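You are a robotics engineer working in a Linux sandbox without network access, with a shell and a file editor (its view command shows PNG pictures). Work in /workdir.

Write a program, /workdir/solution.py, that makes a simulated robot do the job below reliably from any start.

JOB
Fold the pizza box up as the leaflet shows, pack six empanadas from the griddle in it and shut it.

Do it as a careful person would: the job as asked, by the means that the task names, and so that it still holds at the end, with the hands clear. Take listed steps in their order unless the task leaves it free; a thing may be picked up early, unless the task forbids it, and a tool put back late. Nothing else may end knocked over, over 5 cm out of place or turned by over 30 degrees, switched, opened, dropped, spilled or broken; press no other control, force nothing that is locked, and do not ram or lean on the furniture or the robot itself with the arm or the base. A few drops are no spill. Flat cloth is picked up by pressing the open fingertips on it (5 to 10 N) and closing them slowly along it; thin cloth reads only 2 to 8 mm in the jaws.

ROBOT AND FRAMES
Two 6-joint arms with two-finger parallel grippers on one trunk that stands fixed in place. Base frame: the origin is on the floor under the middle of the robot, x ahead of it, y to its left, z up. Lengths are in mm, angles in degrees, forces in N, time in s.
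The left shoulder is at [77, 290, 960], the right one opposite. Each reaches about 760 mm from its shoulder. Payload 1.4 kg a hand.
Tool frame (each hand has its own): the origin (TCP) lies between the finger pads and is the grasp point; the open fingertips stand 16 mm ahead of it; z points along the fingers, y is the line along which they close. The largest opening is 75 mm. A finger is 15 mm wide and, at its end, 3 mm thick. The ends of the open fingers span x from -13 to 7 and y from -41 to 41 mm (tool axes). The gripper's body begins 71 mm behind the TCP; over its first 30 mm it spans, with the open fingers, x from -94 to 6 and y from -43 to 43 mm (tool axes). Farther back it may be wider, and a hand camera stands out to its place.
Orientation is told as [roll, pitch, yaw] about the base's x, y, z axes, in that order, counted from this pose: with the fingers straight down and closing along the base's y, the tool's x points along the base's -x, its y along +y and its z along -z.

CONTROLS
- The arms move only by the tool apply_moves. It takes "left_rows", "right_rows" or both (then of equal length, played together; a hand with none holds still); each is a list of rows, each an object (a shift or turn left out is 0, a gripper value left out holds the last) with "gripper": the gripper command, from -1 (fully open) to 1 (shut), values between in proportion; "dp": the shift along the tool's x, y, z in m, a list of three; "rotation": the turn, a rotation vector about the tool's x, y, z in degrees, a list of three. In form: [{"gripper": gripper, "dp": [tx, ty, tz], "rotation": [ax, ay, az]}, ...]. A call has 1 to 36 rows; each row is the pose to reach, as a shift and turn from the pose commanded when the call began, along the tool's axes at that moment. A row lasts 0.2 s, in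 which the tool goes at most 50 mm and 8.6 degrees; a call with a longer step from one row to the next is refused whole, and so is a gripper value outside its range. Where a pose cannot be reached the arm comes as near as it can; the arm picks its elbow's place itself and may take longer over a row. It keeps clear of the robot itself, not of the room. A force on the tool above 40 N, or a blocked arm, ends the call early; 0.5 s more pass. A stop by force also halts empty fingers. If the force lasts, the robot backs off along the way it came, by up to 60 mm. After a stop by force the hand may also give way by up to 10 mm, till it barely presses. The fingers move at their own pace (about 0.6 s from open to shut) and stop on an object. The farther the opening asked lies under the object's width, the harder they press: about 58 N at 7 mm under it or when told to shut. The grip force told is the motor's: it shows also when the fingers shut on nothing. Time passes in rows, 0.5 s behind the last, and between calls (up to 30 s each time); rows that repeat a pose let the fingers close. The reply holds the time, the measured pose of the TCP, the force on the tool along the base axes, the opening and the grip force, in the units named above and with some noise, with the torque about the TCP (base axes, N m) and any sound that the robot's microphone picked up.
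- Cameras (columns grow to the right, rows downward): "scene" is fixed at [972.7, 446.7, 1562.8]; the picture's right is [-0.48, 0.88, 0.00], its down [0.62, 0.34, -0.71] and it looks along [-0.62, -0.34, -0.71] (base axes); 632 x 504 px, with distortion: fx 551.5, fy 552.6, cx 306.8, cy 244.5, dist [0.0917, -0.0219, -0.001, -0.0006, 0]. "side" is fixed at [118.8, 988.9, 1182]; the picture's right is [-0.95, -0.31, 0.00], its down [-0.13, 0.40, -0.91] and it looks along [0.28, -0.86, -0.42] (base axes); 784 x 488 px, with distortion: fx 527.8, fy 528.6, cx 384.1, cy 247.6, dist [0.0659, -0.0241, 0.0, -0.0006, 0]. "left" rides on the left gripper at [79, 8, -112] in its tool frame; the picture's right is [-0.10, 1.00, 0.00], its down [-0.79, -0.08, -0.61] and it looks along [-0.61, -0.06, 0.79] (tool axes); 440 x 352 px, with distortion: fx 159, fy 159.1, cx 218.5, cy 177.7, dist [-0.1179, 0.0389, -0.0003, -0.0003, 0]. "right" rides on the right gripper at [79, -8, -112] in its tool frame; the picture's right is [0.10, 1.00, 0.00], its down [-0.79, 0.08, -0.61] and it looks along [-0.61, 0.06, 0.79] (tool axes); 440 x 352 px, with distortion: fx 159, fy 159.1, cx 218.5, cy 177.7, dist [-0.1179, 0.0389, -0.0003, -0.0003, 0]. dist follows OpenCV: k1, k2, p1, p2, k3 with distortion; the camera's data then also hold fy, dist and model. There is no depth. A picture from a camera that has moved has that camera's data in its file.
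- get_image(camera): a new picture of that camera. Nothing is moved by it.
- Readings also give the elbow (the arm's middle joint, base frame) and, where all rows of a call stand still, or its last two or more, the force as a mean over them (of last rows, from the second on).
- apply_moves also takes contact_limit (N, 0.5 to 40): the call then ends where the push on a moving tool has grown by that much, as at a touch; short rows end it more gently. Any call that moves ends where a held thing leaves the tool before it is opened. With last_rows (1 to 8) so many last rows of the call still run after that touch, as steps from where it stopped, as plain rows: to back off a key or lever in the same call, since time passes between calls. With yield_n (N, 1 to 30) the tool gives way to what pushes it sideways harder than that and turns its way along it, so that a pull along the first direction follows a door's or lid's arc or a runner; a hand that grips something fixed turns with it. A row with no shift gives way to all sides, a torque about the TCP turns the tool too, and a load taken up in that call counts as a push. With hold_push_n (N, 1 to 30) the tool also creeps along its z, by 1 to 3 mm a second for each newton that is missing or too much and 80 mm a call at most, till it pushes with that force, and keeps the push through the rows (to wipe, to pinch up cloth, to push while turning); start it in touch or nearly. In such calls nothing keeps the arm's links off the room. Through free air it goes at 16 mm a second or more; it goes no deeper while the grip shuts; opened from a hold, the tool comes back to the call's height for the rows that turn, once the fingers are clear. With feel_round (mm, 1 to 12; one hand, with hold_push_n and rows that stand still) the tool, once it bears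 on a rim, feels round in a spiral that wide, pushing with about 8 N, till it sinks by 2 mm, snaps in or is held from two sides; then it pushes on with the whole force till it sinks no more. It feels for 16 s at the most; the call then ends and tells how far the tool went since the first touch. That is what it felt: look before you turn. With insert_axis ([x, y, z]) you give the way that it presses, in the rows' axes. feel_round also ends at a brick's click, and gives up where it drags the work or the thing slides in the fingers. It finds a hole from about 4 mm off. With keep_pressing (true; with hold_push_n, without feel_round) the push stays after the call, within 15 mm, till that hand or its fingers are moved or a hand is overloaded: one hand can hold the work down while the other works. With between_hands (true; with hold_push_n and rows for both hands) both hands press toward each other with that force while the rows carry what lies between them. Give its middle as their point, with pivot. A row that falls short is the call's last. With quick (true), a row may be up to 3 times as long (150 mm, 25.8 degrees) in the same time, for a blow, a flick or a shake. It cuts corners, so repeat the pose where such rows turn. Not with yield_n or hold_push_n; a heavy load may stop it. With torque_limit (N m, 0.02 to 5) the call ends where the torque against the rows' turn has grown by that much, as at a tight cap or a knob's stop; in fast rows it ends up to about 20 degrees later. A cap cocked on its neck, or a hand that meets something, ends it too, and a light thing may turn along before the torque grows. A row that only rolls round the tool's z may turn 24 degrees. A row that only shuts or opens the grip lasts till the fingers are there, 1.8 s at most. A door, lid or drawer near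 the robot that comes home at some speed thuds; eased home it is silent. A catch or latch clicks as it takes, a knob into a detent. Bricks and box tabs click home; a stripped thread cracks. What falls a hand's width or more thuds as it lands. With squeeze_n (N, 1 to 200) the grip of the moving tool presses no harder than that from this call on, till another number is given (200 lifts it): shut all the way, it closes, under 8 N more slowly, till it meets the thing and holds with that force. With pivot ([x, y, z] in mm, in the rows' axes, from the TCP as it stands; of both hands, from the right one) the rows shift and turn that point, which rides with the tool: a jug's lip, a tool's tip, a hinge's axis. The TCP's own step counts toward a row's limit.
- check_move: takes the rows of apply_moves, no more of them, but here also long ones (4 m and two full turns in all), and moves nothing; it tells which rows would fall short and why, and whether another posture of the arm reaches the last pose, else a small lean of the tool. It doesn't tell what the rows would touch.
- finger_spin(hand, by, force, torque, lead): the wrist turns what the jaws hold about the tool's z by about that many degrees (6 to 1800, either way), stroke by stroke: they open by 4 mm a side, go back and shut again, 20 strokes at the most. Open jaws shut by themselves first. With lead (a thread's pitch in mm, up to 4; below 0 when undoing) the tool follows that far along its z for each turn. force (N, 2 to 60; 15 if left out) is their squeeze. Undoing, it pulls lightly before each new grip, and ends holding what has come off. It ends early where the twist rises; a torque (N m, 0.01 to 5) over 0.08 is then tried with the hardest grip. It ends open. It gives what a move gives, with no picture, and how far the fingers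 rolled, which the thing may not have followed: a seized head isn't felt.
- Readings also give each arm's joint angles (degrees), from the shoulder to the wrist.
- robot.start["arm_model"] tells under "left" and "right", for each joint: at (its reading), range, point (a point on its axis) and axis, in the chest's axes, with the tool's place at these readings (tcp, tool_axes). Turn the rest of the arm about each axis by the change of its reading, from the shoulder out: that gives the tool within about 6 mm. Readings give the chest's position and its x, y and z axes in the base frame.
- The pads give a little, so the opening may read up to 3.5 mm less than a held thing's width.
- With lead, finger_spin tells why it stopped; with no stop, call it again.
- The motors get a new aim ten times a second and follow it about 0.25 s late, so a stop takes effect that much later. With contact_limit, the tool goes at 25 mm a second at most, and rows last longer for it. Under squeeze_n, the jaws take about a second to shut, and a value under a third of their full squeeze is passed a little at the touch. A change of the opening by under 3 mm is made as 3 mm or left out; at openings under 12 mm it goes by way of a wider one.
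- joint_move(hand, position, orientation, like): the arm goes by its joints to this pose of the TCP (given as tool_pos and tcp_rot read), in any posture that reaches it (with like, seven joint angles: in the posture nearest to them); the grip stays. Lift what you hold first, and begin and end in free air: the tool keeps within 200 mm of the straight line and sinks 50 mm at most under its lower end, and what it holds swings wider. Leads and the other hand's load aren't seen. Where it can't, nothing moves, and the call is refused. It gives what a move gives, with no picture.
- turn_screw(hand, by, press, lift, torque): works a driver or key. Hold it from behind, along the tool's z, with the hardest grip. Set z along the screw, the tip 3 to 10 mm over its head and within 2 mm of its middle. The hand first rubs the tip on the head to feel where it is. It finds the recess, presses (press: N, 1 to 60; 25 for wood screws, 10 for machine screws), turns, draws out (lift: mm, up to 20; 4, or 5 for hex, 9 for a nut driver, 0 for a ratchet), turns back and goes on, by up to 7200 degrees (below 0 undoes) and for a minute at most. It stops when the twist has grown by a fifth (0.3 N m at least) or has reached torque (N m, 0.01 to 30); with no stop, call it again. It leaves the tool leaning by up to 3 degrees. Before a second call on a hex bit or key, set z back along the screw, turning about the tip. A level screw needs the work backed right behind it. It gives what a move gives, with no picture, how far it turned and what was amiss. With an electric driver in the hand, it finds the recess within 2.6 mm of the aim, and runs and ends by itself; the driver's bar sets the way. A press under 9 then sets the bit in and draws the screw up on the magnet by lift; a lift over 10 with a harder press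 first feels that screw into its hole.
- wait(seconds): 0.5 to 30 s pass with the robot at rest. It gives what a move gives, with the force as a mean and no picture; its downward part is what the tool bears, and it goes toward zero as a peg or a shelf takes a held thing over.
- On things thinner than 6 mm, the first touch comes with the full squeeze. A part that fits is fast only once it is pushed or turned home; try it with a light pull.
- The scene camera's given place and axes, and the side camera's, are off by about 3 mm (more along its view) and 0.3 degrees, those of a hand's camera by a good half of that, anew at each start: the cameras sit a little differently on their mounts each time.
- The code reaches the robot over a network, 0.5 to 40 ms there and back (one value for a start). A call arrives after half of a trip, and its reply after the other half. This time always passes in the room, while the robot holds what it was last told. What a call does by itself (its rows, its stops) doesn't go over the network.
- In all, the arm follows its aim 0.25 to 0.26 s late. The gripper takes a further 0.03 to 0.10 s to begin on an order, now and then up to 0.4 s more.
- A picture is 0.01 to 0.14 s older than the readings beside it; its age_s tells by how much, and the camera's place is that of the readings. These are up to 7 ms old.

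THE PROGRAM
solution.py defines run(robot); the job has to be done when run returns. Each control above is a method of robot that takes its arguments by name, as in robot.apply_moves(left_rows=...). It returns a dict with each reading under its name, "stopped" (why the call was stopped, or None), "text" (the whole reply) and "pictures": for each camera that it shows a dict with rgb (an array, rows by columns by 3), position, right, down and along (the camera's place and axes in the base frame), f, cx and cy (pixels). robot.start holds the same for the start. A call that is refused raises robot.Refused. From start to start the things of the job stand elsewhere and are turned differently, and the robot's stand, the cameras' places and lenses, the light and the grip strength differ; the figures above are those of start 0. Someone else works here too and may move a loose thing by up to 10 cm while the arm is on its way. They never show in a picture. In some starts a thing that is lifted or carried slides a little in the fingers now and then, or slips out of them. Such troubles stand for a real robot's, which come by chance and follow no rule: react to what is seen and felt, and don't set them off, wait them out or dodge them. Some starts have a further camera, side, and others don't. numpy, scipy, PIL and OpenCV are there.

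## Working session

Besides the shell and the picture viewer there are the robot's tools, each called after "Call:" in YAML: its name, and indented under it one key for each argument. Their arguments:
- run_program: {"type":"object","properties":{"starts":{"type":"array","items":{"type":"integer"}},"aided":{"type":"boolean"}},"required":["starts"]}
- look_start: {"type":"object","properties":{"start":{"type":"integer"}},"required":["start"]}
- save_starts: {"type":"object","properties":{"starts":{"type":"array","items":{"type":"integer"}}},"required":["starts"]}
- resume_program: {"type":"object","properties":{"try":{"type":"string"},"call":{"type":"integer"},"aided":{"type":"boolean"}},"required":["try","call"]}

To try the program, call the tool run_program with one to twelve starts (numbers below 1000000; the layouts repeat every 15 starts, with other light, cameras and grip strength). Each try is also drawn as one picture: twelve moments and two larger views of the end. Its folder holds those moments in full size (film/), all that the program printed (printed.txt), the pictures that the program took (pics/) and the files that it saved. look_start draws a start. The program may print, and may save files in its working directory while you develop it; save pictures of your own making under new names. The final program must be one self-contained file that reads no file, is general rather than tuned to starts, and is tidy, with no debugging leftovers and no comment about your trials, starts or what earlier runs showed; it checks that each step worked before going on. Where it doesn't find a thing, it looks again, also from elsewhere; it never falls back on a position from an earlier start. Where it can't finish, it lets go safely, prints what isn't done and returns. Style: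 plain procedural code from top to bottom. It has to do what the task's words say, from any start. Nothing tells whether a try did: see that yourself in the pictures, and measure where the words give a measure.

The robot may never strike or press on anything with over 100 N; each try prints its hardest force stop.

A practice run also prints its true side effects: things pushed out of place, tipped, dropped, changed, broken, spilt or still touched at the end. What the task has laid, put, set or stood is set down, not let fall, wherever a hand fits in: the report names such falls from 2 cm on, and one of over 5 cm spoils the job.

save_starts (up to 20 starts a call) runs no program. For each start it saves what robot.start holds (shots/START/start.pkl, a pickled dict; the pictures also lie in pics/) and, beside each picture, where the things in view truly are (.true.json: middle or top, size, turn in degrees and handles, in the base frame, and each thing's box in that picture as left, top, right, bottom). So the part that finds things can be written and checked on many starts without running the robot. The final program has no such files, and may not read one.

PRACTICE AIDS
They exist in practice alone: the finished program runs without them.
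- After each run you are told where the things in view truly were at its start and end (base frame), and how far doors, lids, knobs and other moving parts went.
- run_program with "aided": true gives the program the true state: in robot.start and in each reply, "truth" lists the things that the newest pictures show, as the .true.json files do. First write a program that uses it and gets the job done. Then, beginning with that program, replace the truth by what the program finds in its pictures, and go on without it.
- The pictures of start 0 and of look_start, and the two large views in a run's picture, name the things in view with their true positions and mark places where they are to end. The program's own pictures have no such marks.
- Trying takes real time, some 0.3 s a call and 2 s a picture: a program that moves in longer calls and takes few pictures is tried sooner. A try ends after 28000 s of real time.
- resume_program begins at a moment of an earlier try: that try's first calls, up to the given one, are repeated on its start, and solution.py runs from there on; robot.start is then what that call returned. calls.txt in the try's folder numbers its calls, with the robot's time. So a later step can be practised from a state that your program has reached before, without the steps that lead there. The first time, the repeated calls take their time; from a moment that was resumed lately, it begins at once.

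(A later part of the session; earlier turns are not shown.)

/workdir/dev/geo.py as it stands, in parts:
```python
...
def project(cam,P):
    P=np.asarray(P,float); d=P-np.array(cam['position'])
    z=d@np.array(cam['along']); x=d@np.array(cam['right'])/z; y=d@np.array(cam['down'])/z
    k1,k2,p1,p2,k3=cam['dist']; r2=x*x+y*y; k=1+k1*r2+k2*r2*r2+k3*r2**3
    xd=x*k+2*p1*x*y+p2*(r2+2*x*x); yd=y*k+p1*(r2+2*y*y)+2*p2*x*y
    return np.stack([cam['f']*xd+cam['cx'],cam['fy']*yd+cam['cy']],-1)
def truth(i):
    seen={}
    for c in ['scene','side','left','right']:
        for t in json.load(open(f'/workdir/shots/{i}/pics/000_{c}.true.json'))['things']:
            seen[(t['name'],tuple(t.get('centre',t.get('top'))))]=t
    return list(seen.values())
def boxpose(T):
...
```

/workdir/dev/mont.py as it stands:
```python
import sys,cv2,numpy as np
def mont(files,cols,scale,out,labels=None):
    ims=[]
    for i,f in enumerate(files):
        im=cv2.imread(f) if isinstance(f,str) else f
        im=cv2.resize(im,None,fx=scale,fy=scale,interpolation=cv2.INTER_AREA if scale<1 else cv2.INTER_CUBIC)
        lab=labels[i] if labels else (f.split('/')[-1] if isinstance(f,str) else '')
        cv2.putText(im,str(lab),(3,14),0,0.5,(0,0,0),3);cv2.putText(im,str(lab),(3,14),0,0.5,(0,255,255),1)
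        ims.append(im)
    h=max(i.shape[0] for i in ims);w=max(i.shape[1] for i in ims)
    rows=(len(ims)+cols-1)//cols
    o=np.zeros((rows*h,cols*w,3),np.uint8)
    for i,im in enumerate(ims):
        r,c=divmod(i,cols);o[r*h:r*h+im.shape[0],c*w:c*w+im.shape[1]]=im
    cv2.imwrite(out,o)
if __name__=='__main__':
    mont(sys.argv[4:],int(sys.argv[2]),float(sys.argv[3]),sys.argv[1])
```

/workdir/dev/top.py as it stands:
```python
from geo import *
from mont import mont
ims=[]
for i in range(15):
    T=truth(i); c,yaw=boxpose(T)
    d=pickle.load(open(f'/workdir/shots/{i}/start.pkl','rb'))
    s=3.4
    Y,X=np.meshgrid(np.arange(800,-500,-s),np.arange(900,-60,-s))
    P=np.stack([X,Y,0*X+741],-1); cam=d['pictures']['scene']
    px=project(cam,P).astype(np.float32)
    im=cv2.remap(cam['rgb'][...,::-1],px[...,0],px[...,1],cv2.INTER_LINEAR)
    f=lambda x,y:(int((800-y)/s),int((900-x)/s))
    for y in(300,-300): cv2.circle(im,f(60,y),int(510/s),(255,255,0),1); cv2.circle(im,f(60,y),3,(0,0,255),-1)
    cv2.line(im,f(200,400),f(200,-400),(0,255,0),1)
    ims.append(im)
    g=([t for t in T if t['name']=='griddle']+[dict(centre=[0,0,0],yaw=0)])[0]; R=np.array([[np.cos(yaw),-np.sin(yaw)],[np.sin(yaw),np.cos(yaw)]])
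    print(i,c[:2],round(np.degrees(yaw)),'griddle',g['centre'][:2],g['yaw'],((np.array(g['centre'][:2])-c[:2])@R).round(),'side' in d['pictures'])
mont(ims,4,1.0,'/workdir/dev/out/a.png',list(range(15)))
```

```bash
cd /workdir/dev; python3 top.py; python3 -c "
import pickle
for i in range(15):
    d=pickle.load(open(f'/workdir/shots/{i}/start.pkl','rb')); print(i,list(d['pictures']),d['pictures']['scene']['position'],d['pictures']['scene']['f'],d['pictures'].get('side',{}).get('position'))
print(d.keys()); print(d['arm_model']['left']); print(d['text'][:1500])
"
```

```text
0 [303. 180.] -2 griddle [0, 0] 0 [-297. -190.] True
1 [460.  87.] 1 griddle [0, 0] 0 [-462.  -76.] True
2 [396.  88.] 26 griddle [348.0, -255.0] -85.0 [-196. -286.] True
3 [389. 212.] -5 griddle [468.0, -162.0] -96.0 [ 114. -365.] True
4 [331. 161.] 59 griddle [0, 0] 0 [-310.  199.] True
5 [398. 165.] -5 griddle [430.0, -197.0] 66.0 [  61. -358.] True
6 [408. 156.] 8 griddle [461.0, -168.0] -91.0 [   5. -328.] True
7 [421. 233.] -3 griddle [455.0, -211.0] 25.0 [  60. -441.] True
8 [334. 128.] 19 griddle [0, 0] 0 [-357.  -14.] True
9 [411. 106.] -20 griddle [0, 0] 0 [-349. -242.] True
10 [428. 163.] -3 griddle [0, 0] 0 [-420. -183.] True
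11 [351. 110.] 27 griddle [398.0, -234.0] 73.0 [-116. -327.] True
12 [374. 173.] -11 griddle [382.0, -151.0] -89.0 [  69. -317.] True
13 [534. 131.] 20 griddle [504.0, -248.0] -88.0 [-160. -345.] True
14 [398. 209.] 14 griddle [537.0, -183.0] -107.0 [  39. -414.] True
0 ['scene', 'right', 'left', 'side'] [ 972.7  446.7 1562.8] 551.5 [ 118.8  988.9 1182. ]
1 ['scene', 'right', 'left', 'side'] [ 141.2  729.7 1526.3] 485.7 [  624.1 -1044.6  1196. ]
2 ['scene', 'right', 'left', 'side'] [  76.4  821.8 1323. ] 546.9 [ 794.6  765.1 1151. ]
3 ['scene', 'right', 'left', 'side'] [  87.4 1093.1 1747.7] 638.7 [ 236.6 1053.5 1155.7]
4 ['scene', 'right', 'left', 'side'] [ 798.  -811.9 1768.1] 680.6 [1528.3   10.3 1409.3]
5 ['scene', 'right', 'left', 'side'] [ 795.8  760.6 1440.3] 465.3 [  59.3  945.4 1278.6]
6 ['scene', 'right', 'left', 'side'] [ 231.9  909.5 1372.2] 475.5 [  48.  -652.9 1034.7]
7 ['scene', 'right', 'left', 'side'] [ 235.5  918.5 1475.3] 446.8 [-103.5 1717.2 1396.2]
8 ['scene', 'right', 'left', 'side'] [1024.5 -195.5 1383. ] 582.3 [ -14.7  897.2 1212. ]
9 ['scene', 'right', 'left', 'side'] [ 250.7 1121.2 1673.5] 680.6 [-119.3  812.9 1200.7]
10 ['scene', 'right', 'left', 'side'] [ 168.2  532.3 1759.3] 431.4 [-145.2  805.  1204.6]
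11 ['scene', 'right', 'left', 'side'] [ 898.1    3.9 1587.6] 529.0 [  -6.6  868.6 1224.8]
12 ['scene', 'right', 'left', 'side'] [ -41.6  919.7 1374.5] 577.5 [ 918.9  816.  1270. ]
13 ['scene', 'right', 'left', 'side'] [ 206.2  665.2 1652.7] 457.8 [-195.  1180.5 1303.2]
14 ['scene', 'right', 'left', 'side'] [ 103.8  651.  1644.9] 392.4 [   8.4 1293.5 1373.5]
dict_keys(['stopped', 'text', 'clock', 'left_tool_pos', 'left_tcp_rot', 'left_wrist_force', 'left_torque', 'left_gripper_width', 'left_grasp_force', 'left_joint angles', 'left_elbow', 'right_tool_pos', 'right_tcp_rot', 'right_wrist_force', 'right_torque', 'right_gripper_width', 'right_grasp_force', 'right_joint angles', 'right_elbow', 'chest position', 'chest axes', 'pictures', 'arm_model'])
{'at': [44.12, 17.25, 0.0, 86.07, 76.68, 90.27, 44.11], 'range': [[-148.0, 173.0], [-88.0, 118.0], [0.0, 0.0], [2.0, 175.0], [-88.0, 88.0], [2.0, 178.0], [-118.0, 118.0]], 'point': [[60.0, 300.0, -40.9], [74.3, 286.1, 0.0], [74.3, 286.1, 0.0], [130.5, 231.6, 252.1], [311.6, 56.0, 254.1], [340.0, 28.5, 180.1], [311.7, 56.1, 144.8]], 'axis': [[0.0, 0.0, -1.0], [0.6962, 0.7179, 0.0], [0.0, 0.0, 0.0], [0.6962, 0.7179, 0.0], [0.6962, 0.7179, 0.0], [0.7179, -0.6962, 0.0001], [-0.0034, -0.0034, 1.0]], 'slides': [False, False, False, False, False, False, False], 'tcp': [268.2, 56.6, 13.7], 'tool_axes': [[-1.0, 0.0003, -0.0034], [0.0002, 1.0, 0.0034], [0.0034, 0.0034, -1.0]]}
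clock: 0.0
left_tool_pos: [268.2, 56.6, 973.7]
left_tcp_rot: [0.2, -0.2, 0.0]
left_wrist_force: [-0.7, -0.3, -0.3]
left_torque: [0.04, -0.01, 0.02]
left_gripper_width: 75.0
left_grasp_force: 0.1
left_joint angles: [44.1, 17.2, 0.0, 86.1, 76.7, 90.3, 44.1]
left_elbow: [131.1, 232.0, 1212.0]
right_tool_pos: [330.5, -215.3, 952.6]
right_tcp_rot: [0.3, -0.2, 0.0]
right_wrist_force: [-0.2, -0.9, 0.9]
right_torque: [0.01, -0.01, -0.02]
right_gripper_width: 75.0
right_grasp_force: 0.1
right_joint angles: [14.9, 11.8, 0.0, 97.8, 70.2, 89.7, 14.9]
right_elbow: [131.1, -280.9, 1218.1]
chest position: [0.2, -0.0, 960.0]
chest axes: [[1.0, 0.0, 0.0], [0.0, 1.0, 0.0], [0.0, 0.0, 1.0]]
```

View /workdir/dev/out/a.png

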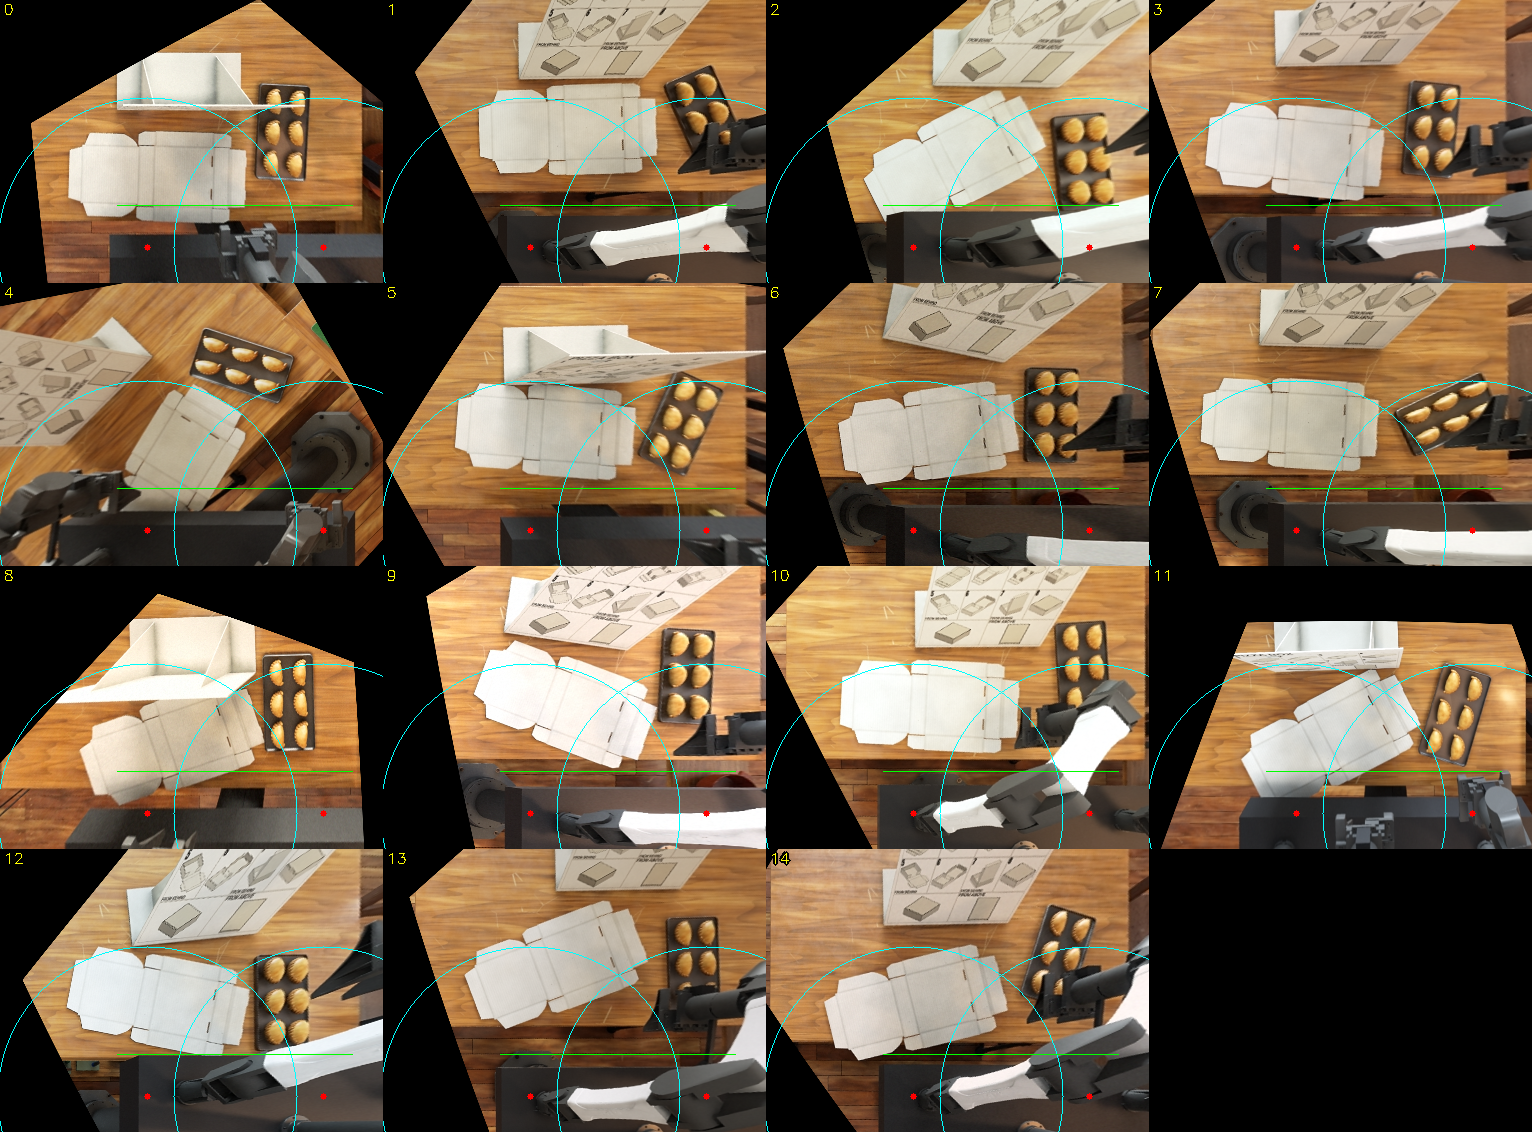

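```bash
cd /workdir; for n in 052 056 066 078 093; do d=$(ls -d runs/${n}_*); echo $d $(ls $d/pics | grep -c png) $(ls $d); done; ls runs/052_start6/pics | grep png | tr '\n' ' '; ls runs/066_start6/pics | grep png | tr '\n' ' '; head -5 runs/066_start6/calls.txt; tail -3 runs/066_start6/calls.txt
```

```text
runs/052_start6 10 all.pkl calls.txt film film.png log.pkl log.txt pics printed.txt solution.py
runs/056_start6 23 all.pkl calls.txt film film.png log.pkl log.txt pics printed.txt solution.py
runs/066_start6 19 all.pkl calls.txt film film.png log.pkl log.txt pics printed.txt solution.py
runs/078_start6 35 all.pkl calls.txt film film.png log.pkl log.txt pics printed.txt solution.py
runs/093_start6 54 calls.txt film film.png log.txt pics printed.txt solution.py
067_left.png 073_left.png 079_left.png 092_left.png 103_left.png 114_left.png 124_left.png 139_left.png 153_left.png 165_right.png 256_left.png 263_left.png 271_left.png 277_left.png 283_left.png 288_left.png 296_left.png 303_left.png 309_left.png 313_left.png 320_left.png 324_left.png 331_left.png 336_left.png 341_left.png 346_left.png 351_left.png 356_left.png 363_left.png 1 3.1 s apply_moves
2 5.2 s apply_moves
3 6.4 s apply_moves
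4 9.9 s apply_moves
5 12.0 s apply_moves
306 539.5 s apply_moves
307 539.5 s get_image
308 540.5 s wait
```

```bash
cd /workdir; python3 dev/mont.py dev/out/a.png 4 0.9 runs/052_start6/pics/{073,092,103,114,124,139,153}_left.png runs/052_start6/pics/165_right.png runs/066_start6/pics/{256,263,271,277,288,303,324,356}_left.png
```

```text
(no output)
```

View /workdir/dev/out/a.png

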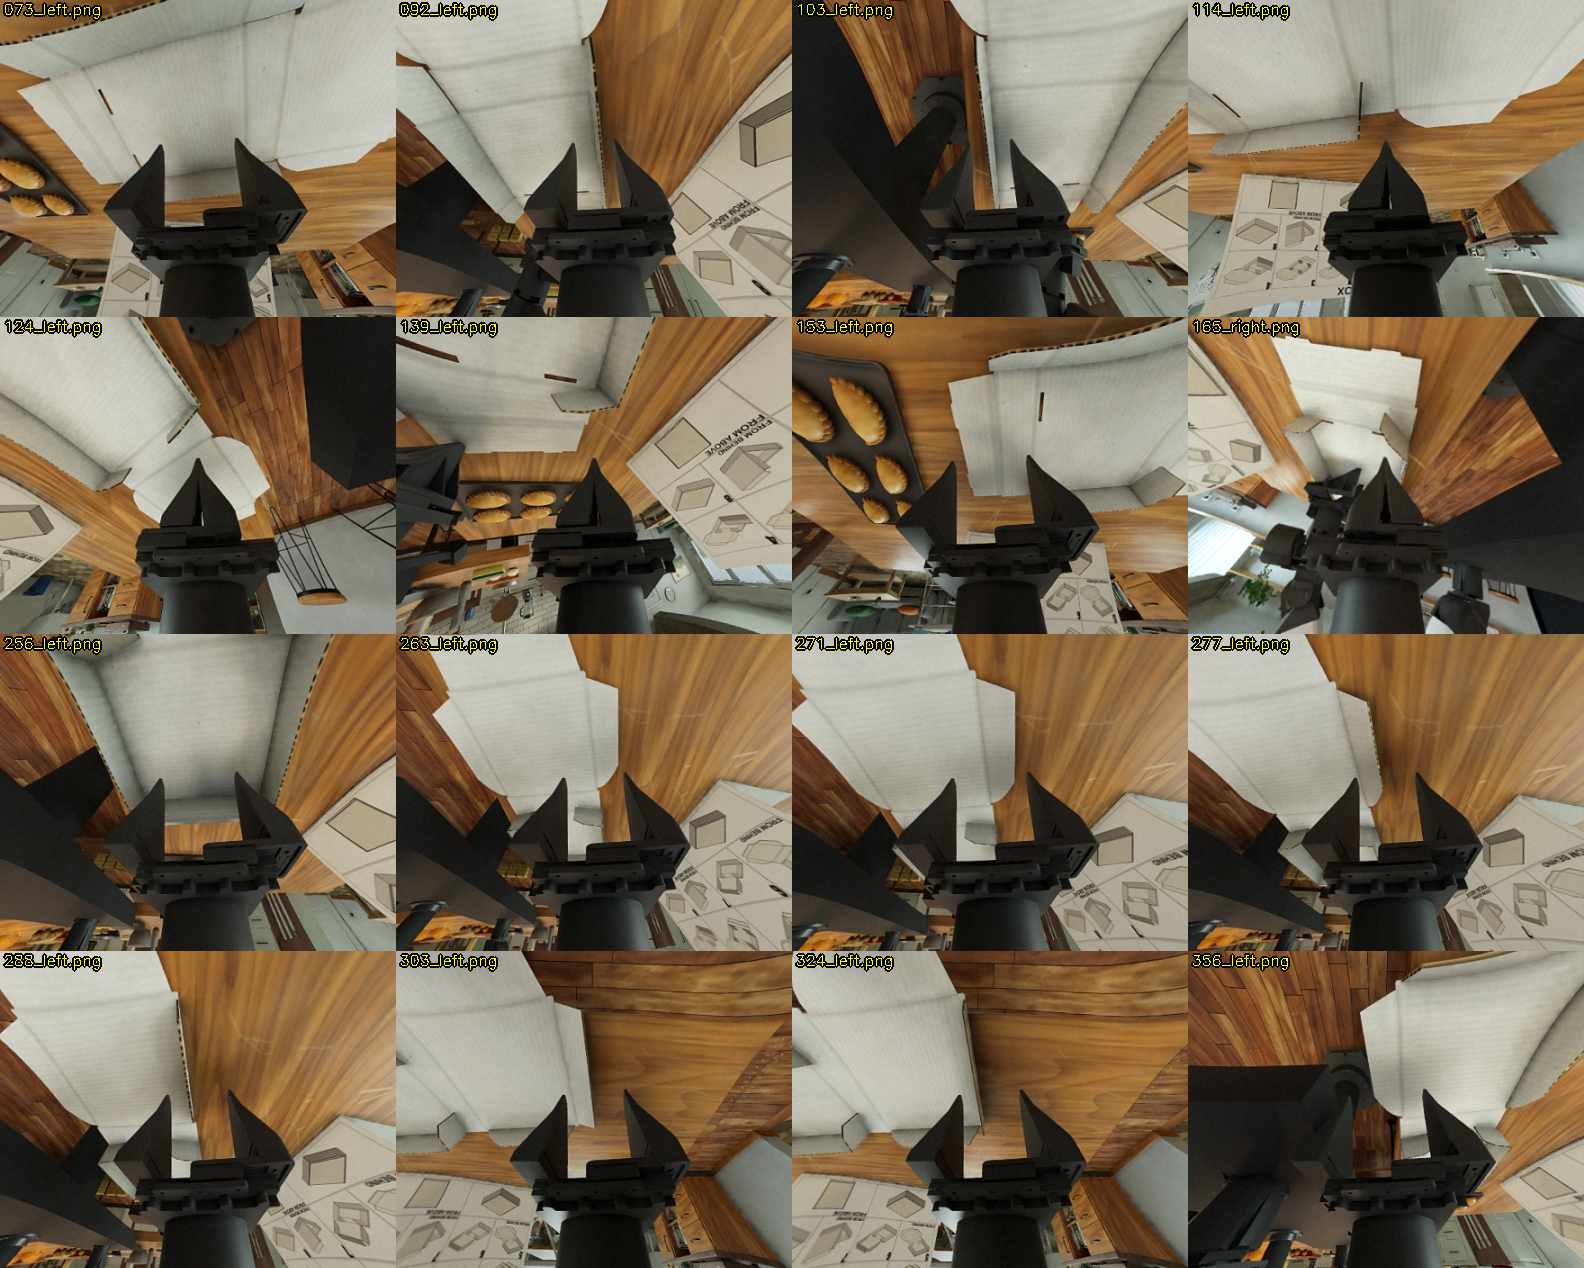

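```bash
cd /workdir; ls runs/093_start6/pics | grep png | tr '\n' ' '; ls runs/056_start6/pics | grep png | tr '\n' ' '; ls runs/065_start6/pics | grep png | tr '\n' ' '; python3 - <<'E'
import glob,cv2,sys
sys.path.insert(0,'dev')
from mont import mont
a=sorted(glob.glob('runs/093_start6/pics/*.png')); b=sorted(glob.glob('runs/056_start6/pics/*right.png')); c=sorted(glob.glob('runs/065_start6/pics/*left.png'))
r=[x for x in a if 'right' in x]
ims=[cv2.imread(x) for x in (r[0],r[2],r[-1],b[0],b[3],b[6],c[-1])]
ims+=[cv2.resize(cv2.imread(a[-2])[150:326,220:440],None,fx=2,fy=2),cv2.resize(cv2.imread(a[-1])[150:326,250:470],None,fx=2,fy=2)]
mont(ims,3,1.1,'dev/out/a.png',list(range(9)))
E
```

```text
478_side.png 479_scene.png 482_right.png 492_right.png 503_right.png 514_right.png 525_right.png 535_right.png 545_side.png 546_scene.png 553_side.png 554_scene.png 557_side.png 558_scene.png 561_side.png 562_scene.png 567_side.png 568_scene.png 573_side.png 574_scene.png 577_side.png 578_scene.png 581_side.png 582_scene.png 585_side.png 586_scene.png 589_side.png 590_scene.png 593_side.png 594_scene.png 598_side.png 599_scene.png 602_side.png 603_scene.png 606_side.png 607_scene.png 610_side.png 611_scene.png 614_side.png 615_scene.png 618_side.png 619_scene.png 622_side.png 623_scene.png 626_side.png 627_scene.png 630_side.png 631_scene.png 634_side.png 635_scene.png 638_side.png 639_scene.png 644_side.png 645_scene.png 176_left.png 185_right.png 187_right.png 190_right.png 192_right.png 194_right.png 195_side.png 198_right.png 199_side.png 202_right.png 203_side.png 206_right.png 207_side.png 210_right.png 212_right.png 215_right.png 217_right.png 219_right.png 220_side.png 222_right.png 223_side.png 226_right.png 227_side.png 255_left.png 
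```

View /workdir/dev/out/a.png

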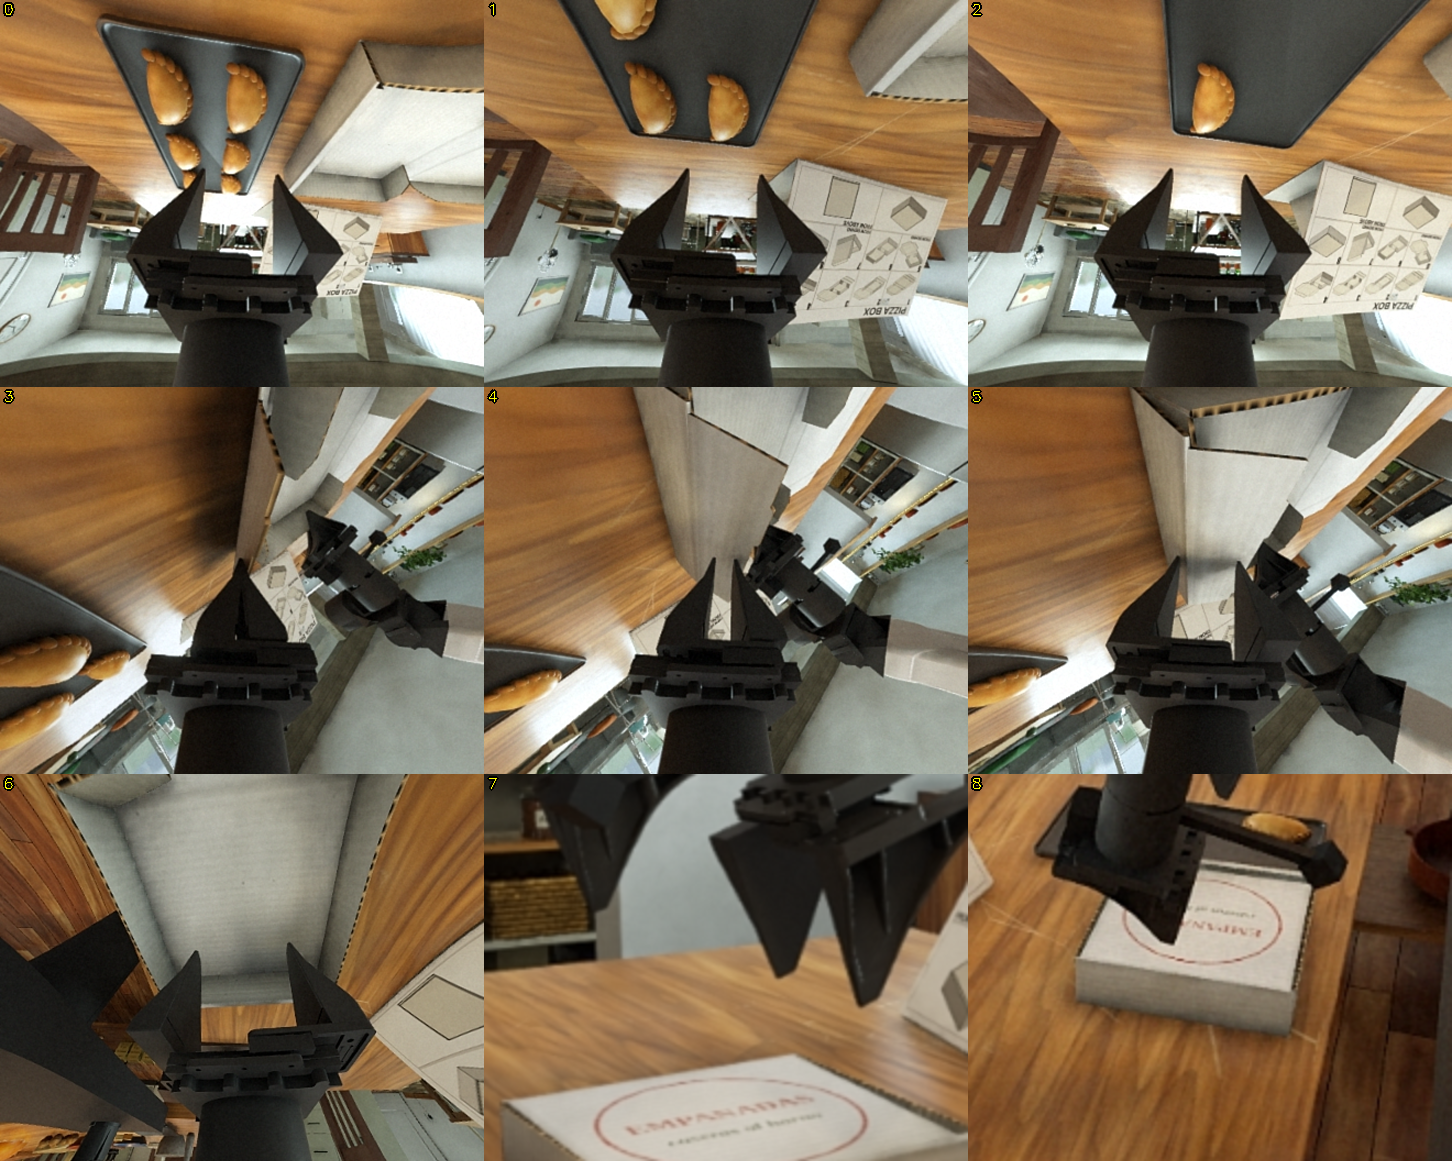

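```bash
cd /workdir/dev
python3 - <<'E'
from geo import *
np.set_printoptions(precision=2,suppress=True,linewidth=200)
for i in range(15):
    T=truth(i); c,yaw=boxpose(T); R=np.array([[np.cos(yaw),-np.sin(yaw),0],[np.sin(yaw),np.cos(yaw),0],[0,0,1]])
    d=pickle.load(open(f'/workdir/shots/{i}/start.pkl','rb')); s='%2d'%i
    for cn in ['scene','side','left','right']:
        cam=d['pictures'][cn]; im=cam['rgb'].astype(float); H,Wd=im.shape[:2]
        def col(us,vs):
            u,v=np.meshgrid(us,vs); P=c+np.stack([u,v,0*u],-1).reshape(-1,3)@R.T; px=project(cam,P).round().astype(int)
            ok=(px[:,0]>=0)&(px[:,0]<Wd)&(px[:,1]>=0)&(px[:,1]<H)&((P-cam['position'])@cam['along']>30)
            return im[px[ok,1],px[ok,0]] if ok.sum()>10 else np.zeros((1,3))
        a=col(np.arange(-90,90,9),np.arange(-180,330,9)); b=np.r_[col(np.arange(175,195,5),np.arange(-150,330,9)),col(np.arange(-90,90,9),np.arange(410,430,5))]
        a=np.median(a,0); s+=' | %3d %3d %3d w%3d %.2f-%.2f'%(*a,np.median(b[:,0]),*np.percentile(b[:,2]/(b[:,0]+1),[20,60]))
    print(s)
E
```

```text
 0 | 205 194 177 w160 0.31-0.36 | 147 142 135 w109 0.31-0.36 | 192 185 179 w128 0.34-0.43 | 181 184 179 w164 0.45-0.85
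 1 | 209 201 182 w186 0.37-0.74 | 230 223 200 w211 0.40-0.76 | 203 192 175 w174 0.60-0.74 | 186 178 163 w163 0.63-0.74
 2 | 223 225 212 w188 0.36-0.39 | 241 230 216 w210 0.32-0.37 | 223 218 209 w194 0.36-0.41 | 228 223 205 w200 0.34-0.37
 3 | 216 209 200 w180 0.38-0.42 | 190 189 182 w160 0.41-0.45 | 214 209 202 w178 0.44-0.81 | 206 197 184 w159 0.38-0.41
 4 | 182 169 143 w109 0.26-0.64 | 209 188 159 w141 0.23-0.29 | 189 179 150 w132 0.26-0.30 | 190 177 152 w185 0.65-0.75
 5 | 199 191 176 w189 0.40-0.79 | 191 185 172 w177 0.47-0.79 | 210 205 192 w172 0.47-0.81 | 204 193 178 w181 0.78-0.83
 6 | 196 188 173 w161 0.30-0.33 | 194 190 180 w167 0.43-0.49 | 198 198 185 w155 0.34-0.38 | 214 216 207 w169 0.35-0.39
 7 | 200 193 173 w152 0.32-0.36 | 211 198 175 w164 0.30-0.35 | 199 185 160 w140 0.31-0.40 | 198 188 164 w156 0.35-0.40
 8 | 209 190 162 w239 0.30-0.93 | 205 198 175 w165 0.33-0.39 | 193 184 161 w157 0.41-0.77 | 188 183 160 w143 0.28-0.32
 9 | 254 248 242 w223 0.40-0.48 | 220 216 212 w193 0.45-0.73 | 211 209 206 w167 0.42-0.66 | 225 221 215 w190 0.44-0.81
10 | 245 244 235 w205 0.33-0.40 | 242 236 219 w208 0.36-0.49 | 238 235 225 w201 0.40-0.69 | 241 235 219 w230 0.72-0.84
11 | 213 212 205 w164 0.35-0.38 | 193 192 189 w148 0.37-0.42 | 222 215 202 w181 0.36-0.73 | 185 178 165 w139 0.35-0.39
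12 | 219 223 222 w180 0.40-0.48 | 230 230 225 w200 0.39-0.75 | 207 206 202 w152 0.41-0.48 | 229 230 228 w179 0.41-0.85
13 | 202 195 185 w177 0.34-0.40 | 219 219 206 w188 0.38-0.45 | 212 206 193 w 43 0.40-0.80 | 204 199 185 w213 0.87-0.93
14 | 197 188 176 w155 0.34-0.40 | 197 201 195 w152 0.36-0.40 | 214 212 201 w160 0.37-0.43 | 179 178 168 w170 0.43-0.86
```

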